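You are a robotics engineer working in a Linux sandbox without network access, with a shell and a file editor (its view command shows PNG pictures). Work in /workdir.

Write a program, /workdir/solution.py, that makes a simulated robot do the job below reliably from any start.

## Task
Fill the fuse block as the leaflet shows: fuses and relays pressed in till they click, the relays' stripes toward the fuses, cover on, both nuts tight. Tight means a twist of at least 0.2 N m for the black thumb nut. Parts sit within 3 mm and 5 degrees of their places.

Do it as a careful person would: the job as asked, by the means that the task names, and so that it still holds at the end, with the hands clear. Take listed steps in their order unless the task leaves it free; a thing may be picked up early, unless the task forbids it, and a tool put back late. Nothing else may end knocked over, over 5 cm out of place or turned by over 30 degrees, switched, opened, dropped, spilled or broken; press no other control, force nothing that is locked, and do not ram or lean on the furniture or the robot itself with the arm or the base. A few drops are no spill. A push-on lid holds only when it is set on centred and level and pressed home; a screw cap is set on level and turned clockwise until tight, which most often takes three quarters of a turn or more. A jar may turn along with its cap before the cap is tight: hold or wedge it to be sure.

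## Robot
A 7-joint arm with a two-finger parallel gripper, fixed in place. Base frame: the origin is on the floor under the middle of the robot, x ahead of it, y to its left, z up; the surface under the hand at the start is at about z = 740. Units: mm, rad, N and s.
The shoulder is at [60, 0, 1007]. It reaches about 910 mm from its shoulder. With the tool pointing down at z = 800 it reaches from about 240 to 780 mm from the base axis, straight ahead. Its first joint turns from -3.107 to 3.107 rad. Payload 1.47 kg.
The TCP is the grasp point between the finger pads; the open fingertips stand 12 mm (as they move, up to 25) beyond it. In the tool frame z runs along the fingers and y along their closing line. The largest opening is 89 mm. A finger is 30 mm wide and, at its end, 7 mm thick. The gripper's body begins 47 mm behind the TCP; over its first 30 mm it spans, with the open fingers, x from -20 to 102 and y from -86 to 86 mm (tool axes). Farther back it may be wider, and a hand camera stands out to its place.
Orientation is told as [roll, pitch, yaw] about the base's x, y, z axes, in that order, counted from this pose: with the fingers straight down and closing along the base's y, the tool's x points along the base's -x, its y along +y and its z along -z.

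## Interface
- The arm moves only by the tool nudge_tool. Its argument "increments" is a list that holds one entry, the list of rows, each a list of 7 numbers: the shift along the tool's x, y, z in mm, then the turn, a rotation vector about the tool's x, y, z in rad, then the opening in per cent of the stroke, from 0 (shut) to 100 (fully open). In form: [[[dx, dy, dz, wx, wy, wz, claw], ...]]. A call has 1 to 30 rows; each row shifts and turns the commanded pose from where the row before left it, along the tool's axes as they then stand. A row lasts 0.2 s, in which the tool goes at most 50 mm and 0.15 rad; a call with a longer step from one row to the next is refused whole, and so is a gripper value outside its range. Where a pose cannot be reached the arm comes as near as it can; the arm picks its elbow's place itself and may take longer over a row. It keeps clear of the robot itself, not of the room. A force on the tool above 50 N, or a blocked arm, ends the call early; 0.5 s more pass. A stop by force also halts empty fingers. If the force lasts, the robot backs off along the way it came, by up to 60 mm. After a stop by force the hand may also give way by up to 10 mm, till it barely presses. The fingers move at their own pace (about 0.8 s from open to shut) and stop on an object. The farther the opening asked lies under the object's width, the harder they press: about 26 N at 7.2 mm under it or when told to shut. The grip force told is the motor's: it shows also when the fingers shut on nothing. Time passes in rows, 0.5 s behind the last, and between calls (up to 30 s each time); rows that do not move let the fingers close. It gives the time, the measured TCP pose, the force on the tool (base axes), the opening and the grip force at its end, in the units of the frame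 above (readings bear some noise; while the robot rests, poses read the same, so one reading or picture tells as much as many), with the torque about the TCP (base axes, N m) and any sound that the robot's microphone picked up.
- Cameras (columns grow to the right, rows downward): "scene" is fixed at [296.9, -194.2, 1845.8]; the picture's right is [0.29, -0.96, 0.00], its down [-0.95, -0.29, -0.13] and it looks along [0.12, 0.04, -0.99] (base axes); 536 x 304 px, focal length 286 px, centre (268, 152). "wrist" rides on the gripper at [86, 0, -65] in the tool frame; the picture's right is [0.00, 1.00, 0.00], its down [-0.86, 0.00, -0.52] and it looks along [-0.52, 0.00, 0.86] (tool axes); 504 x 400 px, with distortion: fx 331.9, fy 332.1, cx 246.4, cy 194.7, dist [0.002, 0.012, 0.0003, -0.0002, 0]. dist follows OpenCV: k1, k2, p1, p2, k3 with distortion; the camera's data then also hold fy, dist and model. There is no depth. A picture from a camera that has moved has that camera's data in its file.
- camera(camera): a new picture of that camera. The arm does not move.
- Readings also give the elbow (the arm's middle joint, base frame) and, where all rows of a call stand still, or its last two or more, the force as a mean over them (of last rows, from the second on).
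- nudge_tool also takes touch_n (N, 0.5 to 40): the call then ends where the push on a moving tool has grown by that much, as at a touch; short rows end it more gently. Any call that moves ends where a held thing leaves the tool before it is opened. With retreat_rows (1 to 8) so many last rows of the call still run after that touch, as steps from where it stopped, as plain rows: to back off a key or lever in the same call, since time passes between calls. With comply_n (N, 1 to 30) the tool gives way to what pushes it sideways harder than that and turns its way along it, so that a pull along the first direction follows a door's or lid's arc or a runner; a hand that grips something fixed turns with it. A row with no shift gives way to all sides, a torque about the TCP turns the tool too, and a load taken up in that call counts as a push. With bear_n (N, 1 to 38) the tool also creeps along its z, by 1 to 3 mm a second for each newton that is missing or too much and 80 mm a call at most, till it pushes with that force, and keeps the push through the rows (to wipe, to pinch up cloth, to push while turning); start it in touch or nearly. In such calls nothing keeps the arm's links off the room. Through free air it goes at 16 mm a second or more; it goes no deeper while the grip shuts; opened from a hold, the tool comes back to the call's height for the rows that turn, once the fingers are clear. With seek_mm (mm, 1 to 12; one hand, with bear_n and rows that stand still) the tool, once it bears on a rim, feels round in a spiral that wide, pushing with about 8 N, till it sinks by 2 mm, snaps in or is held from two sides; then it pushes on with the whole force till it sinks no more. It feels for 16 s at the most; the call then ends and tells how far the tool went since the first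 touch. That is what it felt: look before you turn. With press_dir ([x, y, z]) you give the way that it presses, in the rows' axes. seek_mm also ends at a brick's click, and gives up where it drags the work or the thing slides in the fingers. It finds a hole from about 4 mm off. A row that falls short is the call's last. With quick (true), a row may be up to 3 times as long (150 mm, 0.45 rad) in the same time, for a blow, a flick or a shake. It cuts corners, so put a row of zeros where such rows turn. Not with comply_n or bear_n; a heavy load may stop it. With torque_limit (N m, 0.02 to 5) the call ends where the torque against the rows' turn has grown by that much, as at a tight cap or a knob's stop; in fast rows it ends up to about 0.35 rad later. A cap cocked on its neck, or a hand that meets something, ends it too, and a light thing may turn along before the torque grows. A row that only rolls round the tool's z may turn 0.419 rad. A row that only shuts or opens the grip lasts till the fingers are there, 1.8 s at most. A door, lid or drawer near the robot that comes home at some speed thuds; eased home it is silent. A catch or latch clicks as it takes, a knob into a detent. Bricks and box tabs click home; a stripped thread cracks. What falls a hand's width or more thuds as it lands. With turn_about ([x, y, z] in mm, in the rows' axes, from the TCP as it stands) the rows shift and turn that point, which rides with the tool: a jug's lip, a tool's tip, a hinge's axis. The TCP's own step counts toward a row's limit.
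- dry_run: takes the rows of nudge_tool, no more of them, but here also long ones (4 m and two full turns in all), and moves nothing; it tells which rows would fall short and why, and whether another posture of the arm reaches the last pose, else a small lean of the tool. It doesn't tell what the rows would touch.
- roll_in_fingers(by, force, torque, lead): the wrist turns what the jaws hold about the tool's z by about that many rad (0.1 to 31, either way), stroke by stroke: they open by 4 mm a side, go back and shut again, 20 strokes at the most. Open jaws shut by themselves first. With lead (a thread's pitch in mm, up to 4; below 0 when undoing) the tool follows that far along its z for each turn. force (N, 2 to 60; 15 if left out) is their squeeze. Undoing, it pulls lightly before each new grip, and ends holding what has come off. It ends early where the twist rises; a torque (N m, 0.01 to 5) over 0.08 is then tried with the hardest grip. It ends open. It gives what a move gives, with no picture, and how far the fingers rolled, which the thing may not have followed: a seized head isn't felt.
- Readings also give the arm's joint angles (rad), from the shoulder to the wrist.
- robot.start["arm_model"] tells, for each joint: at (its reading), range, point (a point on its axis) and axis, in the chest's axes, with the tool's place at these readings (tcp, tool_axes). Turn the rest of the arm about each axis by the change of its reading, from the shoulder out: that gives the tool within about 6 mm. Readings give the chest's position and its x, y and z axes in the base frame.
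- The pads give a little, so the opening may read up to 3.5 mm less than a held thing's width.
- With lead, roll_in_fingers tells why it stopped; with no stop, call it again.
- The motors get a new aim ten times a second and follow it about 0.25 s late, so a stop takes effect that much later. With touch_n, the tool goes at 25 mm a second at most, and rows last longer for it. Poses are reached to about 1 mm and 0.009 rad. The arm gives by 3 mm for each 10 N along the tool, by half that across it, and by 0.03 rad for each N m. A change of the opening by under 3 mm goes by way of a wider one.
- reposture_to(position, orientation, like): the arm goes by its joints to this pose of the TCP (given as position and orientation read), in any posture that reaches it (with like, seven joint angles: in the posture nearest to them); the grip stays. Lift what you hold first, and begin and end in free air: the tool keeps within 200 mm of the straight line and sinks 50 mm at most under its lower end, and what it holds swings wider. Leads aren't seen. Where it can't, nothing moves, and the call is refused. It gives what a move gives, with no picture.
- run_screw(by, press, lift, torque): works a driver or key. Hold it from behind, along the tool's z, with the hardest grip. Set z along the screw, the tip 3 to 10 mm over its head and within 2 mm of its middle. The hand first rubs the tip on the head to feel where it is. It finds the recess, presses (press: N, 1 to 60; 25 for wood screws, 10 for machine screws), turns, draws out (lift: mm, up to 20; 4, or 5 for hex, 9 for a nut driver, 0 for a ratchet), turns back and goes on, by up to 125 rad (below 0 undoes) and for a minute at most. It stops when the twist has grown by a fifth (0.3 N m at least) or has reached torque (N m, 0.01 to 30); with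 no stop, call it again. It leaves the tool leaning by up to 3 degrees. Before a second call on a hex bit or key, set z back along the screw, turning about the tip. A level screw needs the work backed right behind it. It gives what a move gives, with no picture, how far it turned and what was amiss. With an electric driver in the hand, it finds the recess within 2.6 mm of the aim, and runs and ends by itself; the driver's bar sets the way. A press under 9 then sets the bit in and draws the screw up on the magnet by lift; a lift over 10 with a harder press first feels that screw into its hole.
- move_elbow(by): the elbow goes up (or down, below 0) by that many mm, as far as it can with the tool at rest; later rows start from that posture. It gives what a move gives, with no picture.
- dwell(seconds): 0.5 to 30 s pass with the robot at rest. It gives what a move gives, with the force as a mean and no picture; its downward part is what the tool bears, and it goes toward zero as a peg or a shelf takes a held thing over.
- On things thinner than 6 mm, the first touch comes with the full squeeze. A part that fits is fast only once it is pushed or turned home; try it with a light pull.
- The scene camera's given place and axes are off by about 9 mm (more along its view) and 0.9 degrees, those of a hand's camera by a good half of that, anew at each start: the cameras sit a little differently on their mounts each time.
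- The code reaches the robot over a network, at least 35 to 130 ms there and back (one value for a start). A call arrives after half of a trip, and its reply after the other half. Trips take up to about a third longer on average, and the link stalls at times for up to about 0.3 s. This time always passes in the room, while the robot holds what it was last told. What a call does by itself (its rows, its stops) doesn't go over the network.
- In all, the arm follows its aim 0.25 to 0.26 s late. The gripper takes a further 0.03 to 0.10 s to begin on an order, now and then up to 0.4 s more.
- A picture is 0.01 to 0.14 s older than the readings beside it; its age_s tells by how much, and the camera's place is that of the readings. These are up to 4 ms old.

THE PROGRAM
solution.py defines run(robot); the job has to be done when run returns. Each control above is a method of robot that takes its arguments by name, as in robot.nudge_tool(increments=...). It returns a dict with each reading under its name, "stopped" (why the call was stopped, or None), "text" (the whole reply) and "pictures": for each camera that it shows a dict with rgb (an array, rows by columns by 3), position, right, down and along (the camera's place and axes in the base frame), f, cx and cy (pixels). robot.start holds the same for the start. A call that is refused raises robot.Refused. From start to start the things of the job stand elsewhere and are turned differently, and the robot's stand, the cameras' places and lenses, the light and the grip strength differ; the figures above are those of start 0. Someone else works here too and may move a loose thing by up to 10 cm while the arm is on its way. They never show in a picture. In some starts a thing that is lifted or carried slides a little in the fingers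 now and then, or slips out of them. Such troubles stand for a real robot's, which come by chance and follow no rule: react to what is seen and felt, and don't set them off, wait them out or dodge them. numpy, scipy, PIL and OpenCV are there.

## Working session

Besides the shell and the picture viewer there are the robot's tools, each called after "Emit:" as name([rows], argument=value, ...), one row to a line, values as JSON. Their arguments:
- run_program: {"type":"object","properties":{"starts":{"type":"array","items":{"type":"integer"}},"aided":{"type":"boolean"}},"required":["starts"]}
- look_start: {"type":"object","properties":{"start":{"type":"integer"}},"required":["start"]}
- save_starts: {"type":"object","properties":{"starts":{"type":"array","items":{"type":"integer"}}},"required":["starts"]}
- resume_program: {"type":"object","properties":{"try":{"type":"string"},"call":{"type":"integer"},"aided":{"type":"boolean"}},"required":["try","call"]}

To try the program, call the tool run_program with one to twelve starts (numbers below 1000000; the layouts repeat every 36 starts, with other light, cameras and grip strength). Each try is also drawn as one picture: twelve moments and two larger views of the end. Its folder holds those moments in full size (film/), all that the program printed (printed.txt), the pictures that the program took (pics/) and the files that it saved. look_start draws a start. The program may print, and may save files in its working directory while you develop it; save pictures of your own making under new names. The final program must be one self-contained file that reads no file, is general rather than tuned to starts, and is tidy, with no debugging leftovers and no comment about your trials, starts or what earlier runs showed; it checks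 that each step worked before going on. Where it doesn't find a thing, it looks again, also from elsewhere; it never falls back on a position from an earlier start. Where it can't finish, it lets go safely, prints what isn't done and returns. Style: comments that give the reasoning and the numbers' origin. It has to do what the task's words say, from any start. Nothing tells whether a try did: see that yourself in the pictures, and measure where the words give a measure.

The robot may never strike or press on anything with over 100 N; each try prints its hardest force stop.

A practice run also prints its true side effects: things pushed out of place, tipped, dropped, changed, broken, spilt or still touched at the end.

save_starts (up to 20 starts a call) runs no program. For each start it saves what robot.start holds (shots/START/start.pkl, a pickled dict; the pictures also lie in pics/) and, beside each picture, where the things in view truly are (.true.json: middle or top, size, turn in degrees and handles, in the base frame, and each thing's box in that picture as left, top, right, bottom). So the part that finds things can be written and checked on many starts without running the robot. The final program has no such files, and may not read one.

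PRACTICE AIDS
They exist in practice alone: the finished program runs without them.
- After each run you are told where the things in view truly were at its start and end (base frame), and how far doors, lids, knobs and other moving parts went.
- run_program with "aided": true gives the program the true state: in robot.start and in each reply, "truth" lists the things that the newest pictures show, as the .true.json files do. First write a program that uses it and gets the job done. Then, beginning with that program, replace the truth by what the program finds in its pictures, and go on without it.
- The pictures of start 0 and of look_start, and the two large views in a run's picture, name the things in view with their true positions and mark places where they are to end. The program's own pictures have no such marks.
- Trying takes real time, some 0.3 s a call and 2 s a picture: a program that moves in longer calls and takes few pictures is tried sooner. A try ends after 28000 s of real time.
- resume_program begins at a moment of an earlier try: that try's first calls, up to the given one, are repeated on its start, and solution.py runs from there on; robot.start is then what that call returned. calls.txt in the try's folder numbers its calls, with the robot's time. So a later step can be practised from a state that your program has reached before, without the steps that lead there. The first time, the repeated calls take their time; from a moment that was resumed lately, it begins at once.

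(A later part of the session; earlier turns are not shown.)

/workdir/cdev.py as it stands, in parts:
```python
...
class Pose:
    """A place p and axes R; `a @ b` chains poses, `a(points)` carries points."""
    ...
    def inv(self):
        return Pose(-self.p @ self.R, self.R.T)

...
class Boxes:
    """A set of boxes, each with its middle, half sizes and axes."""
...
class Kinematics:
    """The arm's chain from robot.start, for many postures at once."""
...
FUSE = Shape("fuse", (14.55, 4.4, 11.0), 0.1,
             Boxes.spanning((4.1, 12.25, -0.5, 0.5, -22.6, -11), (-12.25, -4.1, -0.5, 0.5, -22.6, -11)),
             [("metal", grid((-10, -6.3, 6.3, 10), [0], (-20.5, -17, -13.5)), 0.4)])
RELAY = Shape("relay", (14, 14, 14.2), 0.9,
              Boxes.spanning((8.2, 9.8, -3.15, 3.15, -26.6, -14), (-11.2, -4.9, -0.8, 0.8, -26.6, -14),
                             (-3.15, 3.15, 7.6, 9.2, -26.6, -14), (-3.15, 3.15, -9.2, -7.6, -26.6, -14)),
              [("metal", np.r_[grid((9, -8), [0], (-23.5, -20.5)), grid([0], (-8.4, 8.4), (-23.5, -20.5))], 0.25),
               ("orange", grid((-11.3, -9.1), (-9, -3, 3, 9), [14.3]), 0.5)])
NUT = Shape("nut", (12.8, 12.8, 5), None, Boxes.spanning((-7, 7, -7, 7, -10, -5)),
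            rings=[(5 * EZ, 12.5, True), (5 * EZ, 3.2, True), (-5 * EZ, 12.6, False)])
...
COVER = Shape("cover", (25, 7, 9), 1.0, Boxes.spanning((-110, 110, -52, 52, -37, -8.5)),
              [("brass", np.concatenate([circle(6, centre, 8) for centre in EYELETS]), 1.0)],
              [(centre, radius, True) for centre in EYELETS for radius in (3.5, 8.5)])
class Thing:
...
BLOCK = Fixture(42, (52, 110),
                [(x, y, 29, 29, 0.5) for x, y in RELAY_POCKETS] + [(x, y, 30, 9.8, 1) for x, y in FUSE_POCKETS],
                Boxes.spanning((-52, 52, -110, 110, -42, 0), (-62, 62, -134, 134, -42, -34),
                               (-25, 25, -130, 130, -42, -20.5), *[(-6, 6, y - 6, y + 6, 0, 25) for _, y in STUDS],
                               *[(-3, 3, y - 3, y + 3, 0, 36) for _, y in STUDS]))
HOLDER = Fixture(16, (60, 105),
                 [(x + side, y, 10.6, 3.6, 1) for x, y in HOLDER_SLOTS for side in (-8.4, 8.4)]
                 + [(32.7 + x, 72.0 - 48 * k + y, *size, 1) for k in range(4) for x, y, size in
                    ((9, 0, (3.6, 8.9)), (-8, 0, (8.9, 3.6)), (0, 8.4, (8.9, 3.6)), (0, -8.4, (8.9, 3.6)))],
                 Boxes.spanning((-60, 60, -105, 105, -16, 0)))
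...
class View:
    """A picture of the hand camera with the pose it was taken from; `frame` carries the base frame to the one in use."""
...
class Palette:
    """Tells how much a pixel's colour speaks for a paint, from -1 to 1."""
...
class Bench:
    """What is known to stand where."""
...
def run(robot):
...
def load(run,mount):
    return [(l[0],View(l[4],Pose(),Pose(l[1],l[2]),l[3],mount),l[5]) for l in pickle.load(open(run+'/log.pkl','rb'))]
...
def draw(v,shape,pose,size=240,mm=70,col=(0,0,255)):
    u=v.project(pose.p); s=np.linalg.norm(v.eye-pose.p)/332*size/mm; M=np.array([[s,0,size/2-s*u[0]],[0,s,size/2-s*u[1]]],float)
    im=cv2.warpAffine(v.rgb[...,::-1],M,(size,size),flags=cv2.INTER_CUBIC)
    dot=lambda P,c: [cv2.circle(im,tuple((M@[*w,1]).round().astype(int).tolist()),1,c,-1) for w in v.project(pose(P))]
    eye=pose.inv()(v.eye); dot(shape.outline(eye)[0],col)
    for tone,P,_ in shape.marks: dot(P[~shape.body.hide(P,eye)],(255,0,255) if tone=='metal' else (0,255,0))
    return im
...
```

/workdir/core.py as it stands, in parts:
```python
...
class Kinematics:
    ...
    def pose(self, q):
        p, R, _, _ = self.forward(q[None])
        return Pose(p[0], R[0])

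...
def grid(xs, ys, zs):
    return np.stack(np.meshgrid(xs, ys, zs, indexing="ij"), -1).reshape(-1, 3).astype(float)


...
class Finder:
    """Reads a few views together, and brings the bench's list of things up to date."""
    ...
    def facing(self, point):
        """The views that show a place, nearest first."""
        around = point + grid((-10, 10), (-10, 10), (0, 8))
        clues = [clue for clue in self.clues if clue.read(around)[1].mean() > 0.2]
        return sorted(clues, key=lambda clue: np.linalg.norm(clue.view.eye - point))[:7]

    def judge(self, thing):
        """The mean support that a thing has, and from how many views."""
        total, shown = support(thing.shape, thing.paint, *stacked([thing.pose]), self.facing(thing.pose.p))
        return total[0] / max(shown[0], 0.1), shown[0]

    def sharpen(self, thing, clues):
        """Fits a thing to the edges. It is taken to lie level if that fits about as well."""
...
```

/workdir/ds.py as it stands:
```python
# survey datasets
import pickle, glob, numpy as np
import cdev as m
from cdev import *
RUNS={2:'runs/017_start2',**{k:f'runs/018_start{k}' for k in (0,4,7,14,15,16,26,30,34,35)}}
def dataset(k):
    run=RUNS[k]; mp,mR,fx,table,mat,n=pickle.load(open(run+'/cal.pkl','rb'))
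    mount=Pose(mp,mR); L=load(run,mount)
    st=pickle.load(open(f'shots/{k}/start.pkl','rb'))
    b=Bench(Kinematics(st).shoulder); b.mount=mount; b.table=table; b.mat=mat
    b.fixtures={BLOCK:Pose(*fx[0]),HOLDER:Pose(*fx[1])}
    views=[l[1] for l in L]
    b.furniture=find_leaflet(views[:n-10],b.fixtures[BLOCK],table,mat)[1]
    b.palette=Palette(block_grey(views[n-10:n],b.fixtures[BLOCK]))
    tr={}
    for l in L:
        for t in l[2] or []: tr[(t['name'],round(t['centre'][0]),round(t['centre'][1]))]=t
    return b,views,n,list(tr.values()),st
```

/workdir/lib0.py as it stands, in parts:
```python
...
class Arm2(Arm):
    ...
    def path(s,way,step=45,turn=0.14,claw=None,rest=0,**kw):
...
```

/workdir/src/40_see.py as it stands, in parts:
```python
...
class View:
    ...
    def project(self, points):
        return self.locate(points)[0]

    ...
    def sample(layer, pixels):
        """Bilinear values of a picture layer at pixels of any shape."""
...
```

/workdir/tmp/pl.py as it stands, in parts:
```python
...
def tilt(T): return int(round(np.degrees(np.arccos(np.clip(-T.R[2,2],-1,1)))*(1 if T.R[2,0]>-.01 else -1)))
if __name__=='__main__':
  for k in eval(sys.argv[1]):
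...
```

```bash
cd /workdir && cut -c1-170 runs/019_start0/trace.txt | head -120
```

```text
  90 survey 
  90 == relay K1 t=95
  99  measure #23+2 black relay [ 367.6 -159.9  767.2] d [0.1 0.1 0. ] zax 1.00 g0.87 
  99  plan place w28 0>0 A560 c0.1 [597.4 -56.1 788.7]
 104     touch3 [-0.   0.  -0.1] F [ 0.6  0.3 -0.5] free  
 106   pick #26 hover 0.95/1.00 e [-0.   0.1  0. ] gap 28.0 sight [ 0.7  0.  -1.1] 0.2deg g0.46
 109   hold #27 [2.9 0.  1. ] 5.6deg g0.56 gap 28.0
 115     touch5 [ 1.7 -0.1 14.2] F [ 1.4 -0.4  0. ]    the force on the tool changed by as much as was asked; th
 124     seek [ 1.7 -2.3  2.3] F [-0.5 -0.2  7.2]    it sank and bears again, or is held from two sides; the c
 129     touch3 [1.5 0.5 4.3] F [ 0.6 -0.6  0.9]    the force on the tool changed by as much as was asked; th
 131     touch27 [ 1.5  0.8 -0.2] F [-1.5 -0.4  3.2]  snap : the force on the tool changed by as much as was asked; t
 133 == relay K2 t=168
 138  measure #28+2 blue relay [ 435.  -517.2  754.6] d [-0.8 -0.3  0. ] zax -0.00 g0.79 
 138  plan table w28 52>-38 A492 c0.8 [ 356.4 -461.1  767.2]
 145     touch3 [ 0.3 -1.   0.5] F [ 0.5  0.4 -0.3] free  
 147   pick #31 hover 0.80/1.00 e [ 0.3 -1.   0.4] gap 28.2 sight [-0.2  0.  -0.9] 2.8deg g0.72
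 153   hold #32 [-0.5  0.  -0.5] -0.6deg g0.77 gap 28.2
 157     touch2 [ 0.7  0.1 -1.4] F [-0.3  0.6  1.3]    the force on the tool changed by as much as was asked; th
 166  measure #33+2 blue relay [ 357.4 -459.3  767.2] d [1.  1.9 0. ] zax 1.00 g0.83 
 167  plan place w28 0>0 A560 c0.3 [597.4 -98.1 788.7]
 173     touch3 [-0.3 -0.   0. ] F [ 0.7  0.5 -1.1] free  
 175   pick #36 hover 0.96/1.00 e [-0.3 -0.   0. ] gap 28.2 sight [ 0.7  0.  -0.8] 0.6deg g0.79
 179   hold #37 [ 0.1  0.  -0. ] -2.8deg g0.74 gap 28.2
 182     touch5 [0.4 0.4 8.5] F [ 0.3 -0.1  0.2]    the force on the tool changed by as much as was asked; th
 195     seek [-1.4 -0.5  3.4] F [-1.7 -1.4  7.2] free  
 198     touch3 [ 0.2 -0.1  3.9] F [0.1 0.3 0.2]    the force on the tool changed by as much as was asked; th
 200     touch27 [ 4.1 -0.7  2.8] F [-0.6  0.1  0.4]  snap : the force on the tool changed by as much as was asked; t
 203     touch37 [-0.5  0.8 -0. ] F [-1.3  0.2  4.1]   : the force on the tool changed by as much as was asked; t
 204 == relay K3 t=273
 210  measure #38+2 black relay [ 415.4 -324.4  754.6] d [-0.8  0.3  0. ] zax 0.00 g0.77 
 211  plan table w28 -38>52 A239 c1.5 [ 356.4 -461.1  767.2]
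 217     touch3 [ 0.6  0.2 -0.5] F [ 0.1 -0.9 -1.2] free  
 219   pick #41 hover 0.64/1.00 e [ 0.6  0.1 -0.3] gap 28.2 sight [-2.9  0.   2.3] 2.2deg g0.19
 226   hold #42 [0.6 0.  0. ] -0.2deg g0.50 gap 28.2
 230     touch2 [ 0.9  0.2 -0. ] F [0.1 0.2 1. ]    the force on the tool changed by as much as was asked; th
 238  measure #43+2 black relay [ 357.1 -459.7  767.2] d [0.7 1.5 0. ] zax 1.00 g0.86 
 239  plan place w28 0>0 A560 c0.3 [ 597.4 -140.1  788.7]
 243     touch3 [ 0.6 -0.3  0.1] F [-0.1  0.2 -0.1] free  
 245   pick #46 hover 0.92/1.00 e [ 0.5 -0.3  0.3] gap 27.8 sight [ 1.1  0.  -1.2] 3.1deg g0.40
 250   hold #47 [-2.7  0.   2.1] -1.7deg g0.71 gap 27.8
 253     touch5 [0.  0.3 8.3] F [ 0.  -0.5  0.5]    the force on the tool changed by as much as was asked; th
 257     seek [-0.8  2.5  3. ] F [-0.9  0.6  7.1]    it sank and bears again, or is held from two sides; the c
 260     touch3 [ 0.7 -0.2  5.5] F [0.5 0.6 0.7]    the force on the tool changed by as much as was asked; th
 260   TROUBLE the black relay does not sit in its pocket
 260   recover gap 0.1 [ 598.1 -140.3  832.1]
 266  measure #48+2 black relay [ 597.3 -139.9  794. ] d [-0.1  0.2  5.4] zax 1.00 g0.90 
 267  plan place w28 3>0 A280 c0.3 [ 597.4 -140.1  788.7]
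 272     touch3 [-0.   0.3 -0.7] F [-0.4  1.   0.5] free  
 274   pick #51 hover 0.76/0.71 e [-0.  -0.4 -0.3] gap 28.1 sight [-2.9  0.   2.3] 0.9deg g0.73
 277   hold #52 [-0.3  0.  -0.2] -0.5deg g0.53 gap 28.1
 284     touch5 [ 0.7  0.8 10.8] F [ 0.6 -0.7  0.4]    the force on the tool changed by as much as was asked; th
 287     seek [-0.2 -0.8  5.6] F [-0.7  0.6  6.5]    it sank and bears again, or is held from two sides; the c
 289   hold #53 [-0.5  0.   0.4] -0.1deg g0.54 gap 28.1
 294     touch5 [ 0.5 -0.7  6.3] F [ 2.5 -2.  -1. ]    the force on the tool changed by as much as was asked; th
 308     seek [-2.  -2.1  2.9] F [-0.9 -0.4  7.3] free  
 312     touch3 [-1.2 -1.2  3.8] F [-0.9  0.2  0.6]    the force on the tool changed by as much as was asked; th
 314     touch27 [-0.3 -0.9 -0. ] F [0.  0.3 1. ]  snap : the force on the tool changed by as much as was asked; t
 316 == relay K4 t=432
 321  measure #54+2 white relay [ 374.3 -295.   767.2] d [0. 0. 0.] zax 1.00 g0.87 
 321  plan place w28 0>0 A560 c0.3 [ 597.4 -182.1  788.7]
 328     touch3 [-0.5  0.6  0.1] F [ 0.1 -0.5 -0.5] free  
 330   pick #57 hover 1.08/1.00 e [-0.5  0.6  0.2] gap 28.2 sight [ 0.8  0.  -1. ] 0.4deg g0.63
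 335   hold #58 [0.6 0.  1.3] -2.3deg g0.59 gap 28.2
 341     touch5 [0.2 0.3 9.4] F [-0.4  0.2  0.4]    the force on the tool changed by as much as was asked; th
 344     seek [-1.2 -2.1  3.9] F [-0.5  0.6  7. ]    it sank and bears again, or is held from two sides; the c
 347     touch3 [0.1 0.1 6.1] F [ 0.  -0.2  1. ]    the force on the tool changed by as much as was asked; th
 347   TROUBLE the white relay does not sit in its pocket
 347   recover gap 0.0 [ 597.5 -182.   832.7]
 353  measure #59+2 white relay [ 597.  -183.   794.4] d [-0.4 -0.9  5.7] zax 1.00 g0.79 
 353  plan place w28 0>0 A280 c0.3 [ 597.4 -182.1  788.7]
 358     touch3 [-0.5 -0.5 -0.2] F [0.1 0.  0.4] free  
 360   pick #62 hover 0.88/0.71 e [-0.3 -0.7  0.2] gap 27.9 sight [-2.1  0.   1.7] 2.1deg g0.54
 363   hold #63 [-3.7  0.   7.3] 6.6deg g0.79 gap 27.9
 370     touch5 [ 0.7 -0.4  4.9] F [-0.6  0.   1.2]    the force on the tool changed by as much as was asked; th
 380     seek [-5.3 -1.6 -1.7] F [-1.1  0.2  7.4]    it sank and bears again, or is held from two sides; the c
 383     touch3 [-0.5 -0.3  5.7] F [-0.2  0.9 -0.4]    the force on the tool changed by as much as was asked; th
 383   TROUBLE the white relay does not sit in its pocket
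 383   recover gap 0.0 [ 596.9 -182.4  832.3]
 390  measure #64+2 white relay [ 598.2 -182.9  793.9] d [ 0.8 -0.8  5.2] zax 1.00 g0.86 
 390  plan place w28 0>0 A280 c0.3 [ 597.4 -182.1  788.7]
 396     touch3 [-0.5  1.3 -0.1] F [-0.5 -0.2 -0.3] free  
 398   pick #67 hover 0.85/0.71 e [ 0.1 -0.1  0.4] gap 27.8 sight [-4.3  0.   3. ] 1.6deg g0.66
 401   hold #68 [-2.3  0.   6.7] 4.4deg g0.64 gap 27.8
 405     touch5 [-0.1 -0.   4.4] F [-1.  -0.9 -0.5]    the force on the tool changed by as much as was asked; th
 407     touch3 [ 0.5 -0.2  6.7] F [ 0.5 -0.1  0.1]    the force on the tool changed by as much as was asked; th
 407   TROUBLE the white relay does not sit in its pocket
 407   recover gap 0.0 [ 597.9 -182.3  833.3]
 419  measure #69+3 white relay [ 597.2 -181.8  795.1] d [-0.2  0.3  6.4] zax 1.00 g0.91 
 420  plan place w28 0>0 A280 c0.3 [ 597.4 -182.1  788.7]
 425     touch3 [-0.2 -0.2  0.1] F [-0.5  0.   0.5] free  
 428   pick #73 hover 0.83/0.71 e [-0.2 -0.3  0.3] gap 27.9 sight [0.  0.  0.1] 1.3deg g0.57
 431   hold #74 [-0.   0.   0.3] 4.4deg g0.67 gap 27.9
 439     touch5 [ 1.3 -0.5  8.1] F [-0.8  0.1  0.6]    the force on the tool changed by as much as was asked; th
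 452     seek [-1.7 -0.8  3.2] F [-0.9  0.1  7.2] free  
 456     touch3 [ 0.3 -0.   3.6] F [0.  0.3 0.4]    the force on the tool changed by as much as was asked; th
 459     touch27 [ 1.1 -0.3 -0.1] F [-1.3  0.3  2.2]  snap : the force on the tool changed by as much as was asked; t
 461 == fuse F1 t=644
 468  measure #75+3 green fuse [ 675.5 -147.9  745. ] d [-0.5  0.1  0. ] zax 0.00 g0.78 
 468  plan slot w29 -38>52 A45 c1.8 [ 520.2 -305.2  770.2]
 475     touch3 [ 0.5  0.5 -1.3] F [ 0.  -0.6  0.3]    the force on the tool changed by as much as was asked; th
 478   pick #79 hover 0.00/0.00 e [ 0.4 -0.5 -0.3] gap 29.1 sight [-1.5  0.   0.7] 0.8deg g0.87
 483   hold #80 [-1.4  0.   2.1] -10.6deg g0.62 gap 29.1
 484     touch5 [-1.   2.9 33.8] F [-0.3 -0.8  0. ]   
 484   TROUBLE something is in the hand's way
 484   recover gap 29.1 [ 519.2 -330.6  815.4]
 491     touch2 [ 0.9 -0.4  0.8] F [-0.7  1.3  1. ]    the force on the tool changed by as much as was asked; th
 502  measure #81+3 green fuse [ 677.4 -145.5  745. ] d [2.  2.4 0. ] zax 0.00 g0.80 
 503  plan table w29 0>0 A180 c0.7 [508.4 106.9 745. ]
 509     touch3 [0.1 0.  0.1] F [ 0.   1.3 -0.1] free  
 512   pick #85 hover 1.15/1.00 e [ 0.  0. -0.] gap 28.9 sight [-1.7  0.   1.7] 1.5deg g0.77
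 517   hold #86 [-1.1  0.   2.7] -5.4deg g0.67 gap 28.9
 520     touch2 [ 0.5  0.7 -1.2] F [ 0.4 -0.5  0.5]    the force on the tool changed by as much as was asked; th
 527  measure #87+2 green fuse [511.  108.8 745. ] d [2.6 1.9 0. ] zax -0.00 g0.84 
 528  plan slot w29 52>-38 A58 c1.7 [ 520.2 -329.2  770.2]
 534     touch3 [ 0.6 -0.1 -1.6] F [-0.2  0.3  0.5]    the force on the tool changed by as much as was asked; th
 537   pick #90 hover 1.30/1.00 e [ 0.6 -0.3 -0.6] gap 29.0 sight [ 0.5  0.  -0.5] 9.7deg g0.81
 544   hold #91 [-2.3  0.   0.5] 14.3deg g0.75 gap 29.0
 545     touch5 [-0.7  1.2 20.2] F [-0.1 -0.2 -0.7]   
 545   TROUBLE something is in the hand's way
 545   recover gap 29.0 [ 519.5 -355.6  798.2]
```

```bash
cd /workdir && cat > tr.py <<'E'
# reading traces
import pickle, numpy as np, cv2
from cdev import *
SH={s.name:s for s in (FUSE,RELAY,NUT,COVER)}
class Tr:
    def __init__(s,run):
        s.P,s.E=pickle.load(open(f'/workdir/runs/{run}/trace.pkl','rb')); s.k=int(run.split('start')[1].split('_')[0]); s.mount=Pose(*s.E[-1][1]['mount'])
    def view(s,i,in_hand=False):
        tag,p,R,gap,P,_=s.P[i]; P=dict(P); P['rgb']=cv2.imdecode(P['rgb'],1); T=Pose(p,R)
        return View(P,T.inv() if in_hand else Pose(),T,gap,s.mount)
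    def bench(s,st):
        start=pickle.load(open(f'/workdir/shots/{s.k%36}/start.pkl','rb')); b=Bench(Kinematics(start).shoulder)
        b.table=st['table']; b.mount=Pose(*st['mount']); b.fixtures={BLOCK:Pose(*st['fix'][0]),HOLDER:Pose(*st['fix'][1])}
        b.furniture=Boxes(*st['fur']); b.palette=Palette(100/st['gain']); b.bare=[e for e in s.E if e[0]=='survey'][0][2]
        for sh,paint,p,R,f in st['things']:
            t=Thing(SH[sh],paint,Pose(p,R)); t.fitted=f; b.things.append(t)
        return b
    def sights(s): return [e for e in s.E if e[0]=='sight']
def sheet(ims,cols,out='/workdir/tmp/a.png'):
    ims=list(ims)+[np.zeros_like(ims[0])]*(-len(ims)%cols)
    cv2.imwrite(out,np.vstack([np.hstack(ims[i:i+cols]) for i in range(0,len(ims),cols)]))
def label(im,t): cv2.putText(im,str(t),(3,14),0,.5,(255,255,255),2); cv2.putText(im,str(t),(3,14),0,.5,(0,0,0),1); return im
E
python - <<'E'
import sys; sys.path.insert(0,'/workdir')
from tr import *
T=Tr('019_start0'); ims=[]; S={e[1]:e for e in T.sights()}
for a in (26,31,41,46,57,62,79,85,90):
    for i in (a,a+1):
        e=S[i]; ims.append(label(draw(T.view(i,True),SH[e[2]],Pose(*S[a][4]),230,64),i))
sheet(ims,6)
E
cut -c1-150 runs/019_start0/trace.txt | sed -n '121,200p' | grep -v measure | grep -v plan | head -50
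```

```text
 553     touch2 [0.5 0.1 0.6] F [0.4 0.6 0.7]    the force on the tool changed by as much as was asked; th
 570     touch3 [ 0.6 -0.5 -1.4] F [-0.3 -0.5  0.4]    the force on the tool changed by as much as was asked; th
 572   pick #95 hover 1.32/1.00 e [-0.6 -0.8 -0.5] gap 29.1 sight [-0.4  0.   2. ] 13.7deg g0.67
 582   hold #96 [-2.3  0.  -1.4] -0.7deg g0.73 gap 29.1
 588     touch2 [-0.7 -1.   0.7] F [0.3 0.7 0.5] free  
 618 search [ 520.2 -353.2  770.2] {'green fuse': -1}
 632     touch3 [-0.  -0.8 -0.9] F [ 0.   0.1 -0.3] free  
 634   pick #108 hover 1.06/1.00 e [-0.1 -0.7 -0.5] gap 29.4 sight [ 2.5  0.  -2.1] 2.7deg g0.69
 639   hold #109 [ 2.2  0.  -1.7] 3.2deg g0.56 gap 29.4
 642     touch2 [-0.6 -0.2  2.6] F [ 0.3 -0.1  0.2]    the force on the tool changed by as much as was asked; th
 655     touch3 [ 0.5 -0.9 -1.7] F [ 0.1 -0.9  0.2]    the force on the tool changed by as much as was asked; th
 657   pick #113 hover 1.22/1.00 e [ 0.4 -0.6 -0.7] gap 29.5 sight [-0.8  0.   0.5] 7.5deg g0.83
 664   hold #114 [-0.4  0.  -0.9] 13.1deg g0.69 gap 29.5
 666     touch5 [-3.   3.6 31.8] F [-0.8  0.  -0.1]   
 666   TROUBLE something is in the hand's way
 666   recover gap 29.5 [ 517.2 -374.9  810.7]
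 673     touch2 [-1.  -0.1  2.8] F [-0.1  0.3  0.4]    the force on the tool changed by as much as was asked; th
 690     touch3 [ 0.1 -0.8 -1.8] F [0.1 0.3 0.5]    the force on the tool changed by as much as was asked; th
 692   pick #118 hover 1.31/1.00 e [-0.1  0.3 -0.6] gap 29.2 sight [0.5 0.  0.9] 10.3deg g0.85
 701   hold #119 [-1.3  0.   0.1] 18.9deg g0.81 gap 29.2
 703     touch5 [ 1.8 -1.5 18.7] F [ 0.5 -1.6 -1.4]   : the force on the tool changed by as much as was asked; t
 703   TROUBLE something is in the hand's way
 703   recover gap 29.2 [ 522.  -335.5  795. ]
 713     touch2 [-0.4 -0.9  2.2] F [-0.5  0.5  0.9]    the force on the tool changed by as much as was asked; th
 730     touch3 [ 0.  -0.2 -1.8] F [0.  0.1 0.4]    the force on the tool changed by as much as was asked; th
 733   pick #123 hover 1.34/1.00 e [-1.3 -0.5 -0.3] gap 29.2 sight [ 0.2  0.  -0.2] 9.1deg g0.69
 740   hold #124 [-1.5  0.  -0.2] 14.6deg g0.75 gap 29.2
 742     touch5 [ 1.3 -0.6 12.1] F [ 0.2 -0.1  0. ]    the force on the tool changed by as much as was asked; th
 742   TROUBLE something is in the hand's way
 742   recover gap 29.2 [ 521.5 -333.2  791.8]
 751     touch2 [-0.1  0.2  1.4] F [ 0.3  0.6 -0.8]    the force on the tool changed by as much as was asked; th
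 768     touch3 [ 0.8 -0.1 -1.5] F [-1.7 -0.4  0.6] free  
 769   pick #128 hover 1.33/1.00 e [ 0.7 -0.3 -1.3] gap 29.3 sight [-0.6  0.   0.5] 5.7deg g0.89
 778   hold #129 [ 2.9  0.  -4.8] 3.9deg g0.81 gap 29.3
 782     touch2 [-0.2 -0.5  9.6] F [ 0.3  0.8 -0.6]    the force on the tool changed by as much as was asked; th
 785     touch2 [ 0.2 -1.5  9.3] F [-1.1 -0.4 -0.3]    the force on the tool changed by as much as was asked; th
 789     touch2 [0.2 1.1 9.5] F [0.2 0.4 0.3]    the force on the tool changed by as much as was asked; th
 792     touch2 [ 0.5 -3.3  9.7] F [0.3 0.3 0.7]    the force on the tool changed by as much as was asked; th
 797     touch2 [-0.4  3.4  9.6] F [-0.1  0.9  1.4]    the force on the tool changed by as much as was asked; th
 797   TROUBLE the fuse does not go into the holder
 797   recover gap 29.3 [ 519.6 -404.5  793.8]
 806     touch2 [-0.8 -0.2  6. ] F [-0.5 -0.3 -0.5]    the force on the tool changed by as much as was asked; th
 823     touch3 [ 0.5 -0.1 -1.8] F [-0.6  0.  -0.2]    the force on the tool changed by as much as was asked; th
 826   pick #133 hover 1.35/1.00 e [ 0.2  0.1 -0.7] gap 29.5 sight [-3.8  0.   3.5] 4.3deg g0.57
 833   hold #134 [ 0.1  0.  -3.2] -2.7deg g1.00 gap 29.5
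 836     touch2 [ 0.   0.2 10.1] F [-0.1 -0.4  0.3]    the force on the tool changed by as much as was asked; th
 839     touch2 [-0.1  1.6 10.1] F [0.4 1.  0. ]    the force on the tool changed by as much as was asked; th
 842     touch2 [ 1.  -1.9  0.9] F [-0.4  0.8  1.6] free  
 870 search [ 520.2 -377.2  770.2] {'green fuse': -2, 'black nut': -1}
 897 survey {'green fuse': -2}
```

View /workdir/tmp/a.png

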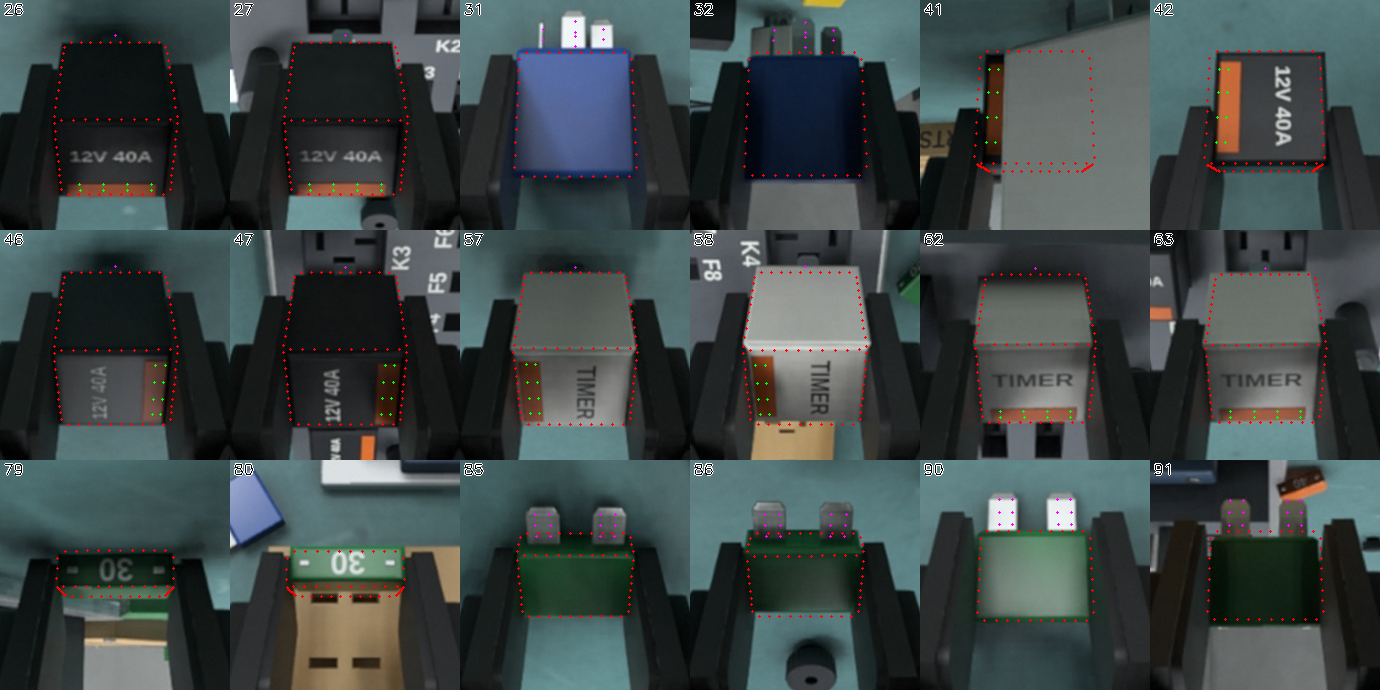

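```bash
cd /workdir && python - <<'E'
import sys; sys.path.insert(0,'/workdir')
from tr import *
T=Tr('019_start0'); S={e[1]:e for e in T.sights()}
print(T.P[57][5][0])
for i in sorted(S):
    tag,p,R,gap,P,truth=T.P[i]; tool=Pose(p,R)
    if not truth: print(i,'none'); continue
    t=min(truth,key=lambda t:np.linalg.norm(np.array(t['centre'])-tool((0,0,25))))
    print(i,S[i][7],t['name'][:12],tool.inv()(np.array(t['centre'])+(.5,.9,.6)).round(1),'tilt',t['tilt'],'tool %.0f'%np.degrees(np.arccos(-R[2,2])),end=' | ' if S[i][7]==1 else '\n')
E
grep -n "touch5" runs/019_start0/trace.txt | tail -7 | cut -c1-250; sed -n '560,575p' runs/019_start0/calls.txt | cut -c1-200
```

```text
{'name': 'clear cover', 'centre': [622.0, 191.0, 763.0], 'size': [220.0, 104.0, 46.0], 'yaw': -58.0, 'tilt': 0, 'foot_top_z': [740.0, 786.0]}
26 1 black relay [ 0.7 -0.9 24.5] tilt 0 tool 0 | 27 7 black relay [ 0.1 -1.1 24.6] tilt 0 tool 0
31 1 blue relay [ 1.6 -0.6 25.2] tilt 90 tool 52 | 32 7 blue relay [-0.1 -0.8 25.1] tilt 0 tool 38
36 1 blue relay [-0.3 -0.4 24.5] tilt 0 tool 0 | 37 7 blue relay [ 0.3 -0.4 25.2] tilt 0 tool 0
41 1 black relay [ 2.9  0.9 30.9] tilt 90 tool 38 | 42 7 black relay [ 2.5  0.6 30.7] tilt 0 tool 52
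46 1 black relay [-0.1 -0.9 24.8] tilt 0 tool 0 | 47 7 black relay [-0.9 -0.8 25.4] tilt 0 tool 0
51 1 black relay [-0.2 -0.5 35. ] tilt 2 tool 3 | 52 7 black relay [ 0.  -0.8 35.1] tilt 3 tool 0
53 7 black relay [ 0.4 -0.9 34.5] tilt 2 tool 1
57 1 white relay [ 0.9 -0.4 24.7] tilt 0 tool 0 | 58 7 white relay [ 3.3  1.  25.4] tilt 0 tool 0
62 1 white relay [ 1.  -1.6 35.9] tilt 1 tool 0 | 63 7 white relay [ 0.6 -0.8 35. ] tilt 1 tool 0
67 1 white relay [ 0.1 -1.1 35.6] tilt 2 tool 0 | 68 7 white relay [-0.7 -0.9 36.2] tilt 2 tool 0
73 1 white relay [ 0.4 -0.1 35.7] tilt 1 tool 0 | 74 7 white relay [-0.2 -0.3 36.2] tilt 1 tool 0
79 1 green blade  [-0.7 -0.2 30.9] tilt 90 tool 38 | 80 7 green blade  [ 0.4  0.5 32.7] tilt 0 tool 52
85 1 green blade  [11.8 -0.7 19.9] tilt 90 tool 0 | 86 7 green blade  [13.6 -1.1 20.7] tilt 90 tool 0
90 1 green blade  [-5.2 -1.2 31. ] tilt 90 tool 52 | 91 7 green blade  [-7.3 -0.3 30.4] tilt 0 tool 38
95 1 green blade  [-5.1 -0.4 31.3] tilt 90 tool 52 | 96 7 green blade  [-7.5  0.1 32.1] tilt 0 tool 38
108 1 green blade  [-0.1 -0.8 19.4] tilt 90 tool 0 | 109 7 green blade  [ 0.6 -1.  19.7] tilt 90 tool 0
113 1 green blade  [-4.7 -0.6 30.3] tilt 90 tool 49 | 114 7 green blade  [-6.8 -1.  30. ] tilt 3 tool 38
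118 1 green blade  [-4.9 -0.6 32.9] tilt 90 tool 57 | 119 7 green blade  [-7.4 -1.  33.2] tilt 5 tool 38
123 1 green blade  [-4.  -1.  31.5] tilt 90 tool 52 | 124 7 green blade  [-6.2 -0.2 31.4] tilt 0 tool 38
128 1 green blade  [-4.1 -0.9 29.4] tilt 90 tool 48 | 129 7 green blade  [-4.8  1.1 28.9] tilt 4 tool 38
133 1 green blade  [-8.  -0.4 29.2] tilt 90 tool 57 | 134 7 green blade  [-10.1  -0.2  29.9] tilt 1 tool 32
84: 405     touch5 [-0.1 -0.   4.4] F [-1.  -0.9 -0.5]    the force on the tool changed by as much as was asked; th
93: 439     touch5 [ 1.3 -0.5  8.1] F [-0.8  0.1  0.6]    the force on the tool changed by as much as was asked; th
103: 484     touch5 [-1.   2.9 33.8] F [-0.3 -0.8  0. ]   
118: 545     touch5 [-0.7  1.2 20.2] F [-0.1 -0.2 -0.7]   
141: 666     touch5 [-3.   3.6 31.8] F [-0.8  0.  -0.1]   
150: 703     touch5 [ 1.8 -1.5 18.7] F [ 0.5 -1.6 -1.4]   : the force on the tool changed by as much as was asked; t
159: 742     touch5 [ 1.3 -0.6 12.1] F [ 0.2 -0.1  0. ]    the force on the tool changed by as much as was asked; th
560 766.6 s camera
561 768.9 s nudge_tool
562 770.2 s nudge_tool
563 771.8 s reposture_to
564 773.5 s reposture_to
565 775.2 s reposture_to
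566 776.6 s nudge_tool
567 779.1 s nudge_tool
568 781.0 s nudge_tool
569 781.7 s nudge_tool
570 782.9 s nudge_tool
571 784.0 s nudge_tool
572 785.6 s nudge_tool
573 787.2 s reposture_to
574 788.6 s reposture_to
575 789.6 s nudge_tool
```

```bash
cd /workdir && grep -n "measure" runs/019_start0/trace.txt | tail -14 | cut -c1-170; cat > tmp/ms.py <<'E'
import sys; sys.path.insert(0,'/workdir')
from tr import *
def measures(T):
    ev=[e for e in T.E if e[0]=='measure']
    for e in ev:
        n=e[1]['n']; m=n
        while m<len(T.P) and T.P[m][0]=='measure' and not any(f[1]['n']==m and m>n for f in ev): m+=1
        yield n,m,e
def replay(T,n,m,e):
    b=T.bench(e[1]); sh,paint,p,R=e[2]; th=min(b.things,key=lambda t:np.linalg.norm(t.pose.p-p))
    return b,th,[T.view(i) for i in range(n,m)]
if __name__=='__main__':
    T=Tr(sys.argv[1]); ims=[]
    for n,m,e in measures(T):
        if n in eval(sys.argv[2]):
            b,th,vs=replay(T,n,m,e); F=Finder(vs,b); print(n,m,th,'judge',F.judge(th))
            t=Thing(*th.kind,th.pose); F.sharpen(t,F.facing(t.pose.p)); print('  sharpened',t.pose.p-th.pose.p,t.pose.R[2],t.grade,F.judge(t))
            ims+=[label(draw(v,t.shape,t.pose,230,70),n+i) for i,v in enumerate(vs)]
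    sheet(ims,min(len(ims),6))
E
python tmp/ms.py 019_start0 "[97,110,115,135]"
```

```text
79: 390  measure #64+2 white relay [ 598.2 -182.9  793.9] d [ 0.8 -0.8  5.2] zax 1.00 g0.86 
88: 419  measure #69+3 white relay [ 597.2 -181.8  795.1] d [-0.2  0.3  6.4] zax 1.00 g0.91 
98: 468  measure #75+3 green fuse [ 675.5 -147.9  745. ] d [-0.5  0.1  0. ] zax 0.00 g0.78 
107: 502  measure #81+3 green fuse [ 677.4 -145.5  745. ] d [2.  2.4 0. ] zax 0.00 g0.80 
113: 527  measure #87+2 green fuse [511.  108.8 745. ] d [2.6 1.9 0. ] zax -0.00 g0.84 
122: 561  measure #92+2 green fuse [511.6 110.  745.1] d [0.7 1.3 0.1] zax -0.00 g0.81 
128: 607  measure #97+4 green fuse LOST [ 520.2 -353.2  770.2] {'green fuse': -1}
130: 624  measure #105+2 green fuse [ 656.2 -223.9  745. ] d [-0.9  0.2  0. ] zax -0.00 g0.79 {'green fuse': -1}
136: 648  measure #110+2 green fuse [508.  107.8 745.4] d [-0.3  0.9  0.4] zax 0.06 g0.89 {'green fuse': -1}
145: 681  measure #115+2 green fuse [509.9 109.6 745.3] d [ 1.8  1.8 -0.1] zax -0.08 g0.84 {'green fuse': -1}
154: 723  measure #120+2 green fuse [514.5 111.1 745. ] d [ 4.6  1.4 -0.3] zax 0.00 g0.86 {'green fuse': -1}
163: 759  measure #125+2 green fuse [514.1 112.3 745.4] d [-0.4  1.2  0.4] zax 0.06 g0.89 {'green fuse': -1}
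176: 814  measure #130+2 green fuse [514.9 113.2 745.2] d [ 0.8  0.9 -0.2] zax 0.02 g0.79 {'green fuse': -1}
184: 859  measure #135+4 green fuse LOST [ 520.2 -377.2  770.2] {'green fuse': -2}
97 101 green fuse judge (np.float64(-0.04530162441576035), np.float64(4.0))
  sharpened [-0.89 -0.73 -1.67] [-0.  0.  1.] 0.8928571428571429 (np.float64(0.050865628964176214), np.float64(4.0))
110 112 green fuse judge (np.float64(1.1802620753278743), np.float64(2.0))
  sharpened [-0.36  0.91  0.41] [-0.03  1.    0.06] 0.9019607843137255 (np.float64(1.267395083647152), np.float64(2.0))
115 117 green fuse judge (np.float64(0.5710283409030722), np.float64(2.0))
  sharpened [ 1.77  1.81 -0.29] [-0.03  1.   -0.04] 0.803921568627451 (np.float64(1.1759008632225965), np.float64(2.0))
135 139 green fuse judge (np.float64(-0.01908947398671753), np.float64(4.0))
  sharpened [ 1.09  0.29 -1.29] [ 0. -0.  1.] 0.8174273858921162 (np.float64(0.10599558458746206), np.float64(4.0))
```

View /workdir/tmp/a.png

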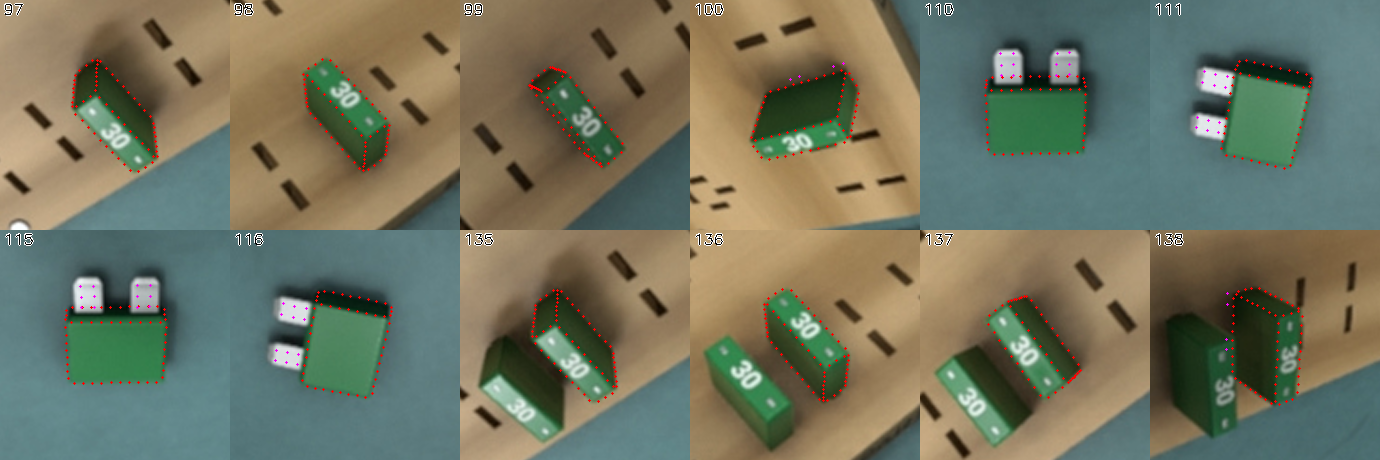

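```bash
cd /workdir && cat > tmp/c2.py <<'E'
import sys; sys.path.insert(0,'/workdir'); sys.path.insert(0,'/workdir/tmp')
from ms import *
T=Tr('019_start0')
for n,m,e in measures(T):
    if n in (97,135):
        b,th,vs=replay(T,n,m,e); F=Finder(vs,b); t=Thing(*th.kind,th.pose); F.sharpen(t,F.facing(t.pose.p))
        for v in vs:
            eye=t.pose.inv()(v.eye); out=[]
            for name,pts,ok in (('flat',grid((-9,0,9),[4.4*np.sign(eye[1])],(-8,0,8)),abs(eye[1])>30),('narrow',grid([14.5*np.sign(eye[0])],[0],(-8,0,8)),abs(eye[0])>40),('top',grid((-13,13),(-2,2),[11]),1)):
                if ok:
                    c=v.sample(v.image,v.project(t.pose(pts)))*b.palette.gain; out+=[name,c.reshape(-1,3,3).mean(0).round().astype(int).tolist() if name!='top' else c.mean(0).round()]
            print(*out)
E
python tmp/c2.py; cat tmp/det.py
```

```text
flat [[34, 42, 20], [42, 56, 27], [43, 65, 32]] narrow [[36, 37, 16], [43, 50, 23], [45, 62, 29]] top [106. 144. 103.]
flat [[54, 59, 30], [54, 70, 36], [54, 81, 41]] narrow [[45, 53, 25], [49, 63, 32], [42, 74, 38]] top [ 55. 117.  65.]
narrow [[48, 41, 22], [41, 43, 18], [46, 55, 29]] top [44. 87. 52.]
flat [[22, 40, 17], [33, 52, 23], [37, 60, 27]] narrow [[46, 63, 30], [54, 78, 41], [50, 87, 45]] top [ 65. 128.  72.]
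flat [[35, 42, 20], [41, 53, 25], [44, 64, 32]] narrow [[32, 36, 15], [39, 50, 22], [45, 62, 30]] top [112. 149. 109.]
flat [[51, 55, 27], [51, 61, 29], [55, 76, 39]] narrow [[43, 58, 28], [51, 71, 37], [42, 84, 44]] top [ 63. 126.  70.]
flat [[43, 45, 23], [44, 54, 27], [46, 65, 33]] top [ 86. 136.  89.]
flat [[24, 34, 14], [31, 36, 16], [33, 47, 20]] narrow [[21, 28, 10], [33, 44, 19], [32, 52, 24]] top [40. 87. 50.]
import sys; sys.path.insert(0,'/workdir')
from ds import *
def mid(t):
    c=t.shape.corners; return t.pose((c.min(0)+c.max(0))/2)
for k in eval(sys.argv[1]):
    b,v,n,tr,st=dataset(k); t0=time.time()
    F=Finder(v[n-10:],b); B=b.fixtures[BLOCK]
    F.update(B((-60,-50,0)),(290,580)); t1=time.time()
    left=[t for t in tr if t['name'].split()[-1] in('fuse','relay','nut','cover')]
    F=Finder(v[n-10:],b); out=[]
    for th in b.things:
        sh,paint=th.kind; j=F.judge(th)
        m=[t for t in left if t['name'].endswith(sh.name) and (t['name'].startswith(paint) or sh is COVER) and np.linalg.norm(mid(th)-t['centre'])<8]
        if m:
            left.remove(m[0]); t=m[0]; e=mid(th)-t['centre']; tilt=np.degrees(np.arccos(np.clip(th.pose.R[2,2],-1,1)))
            if len(sys.argv)>2 or abs(tilt-t['tilt'])>3 or np.abs(e).max()>2.5 or th.grade<.72 or j[0]<.55: out.append('  %-13s e%s tilt %d/%d %s'%(th,e.round(1),tilt,t['tilt'],np.array([*j,th.grade])))
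        else: out.append('   FALSE %-13s %s %s'%(th,mid(th).round(),np.array([*j,th.grade])))
    print(k,'missing',[(t['name'],t['centre'],t['tilt']) for t in left],round(t1-t0,1),*out,sep='\n' if 0 else ' ')
    pickle.dump([(t.shape.name,t.paint,t.pose.p,t.pose.R) for t in b.things],open(f'tmp/things{k}.pkl','wb'))
```

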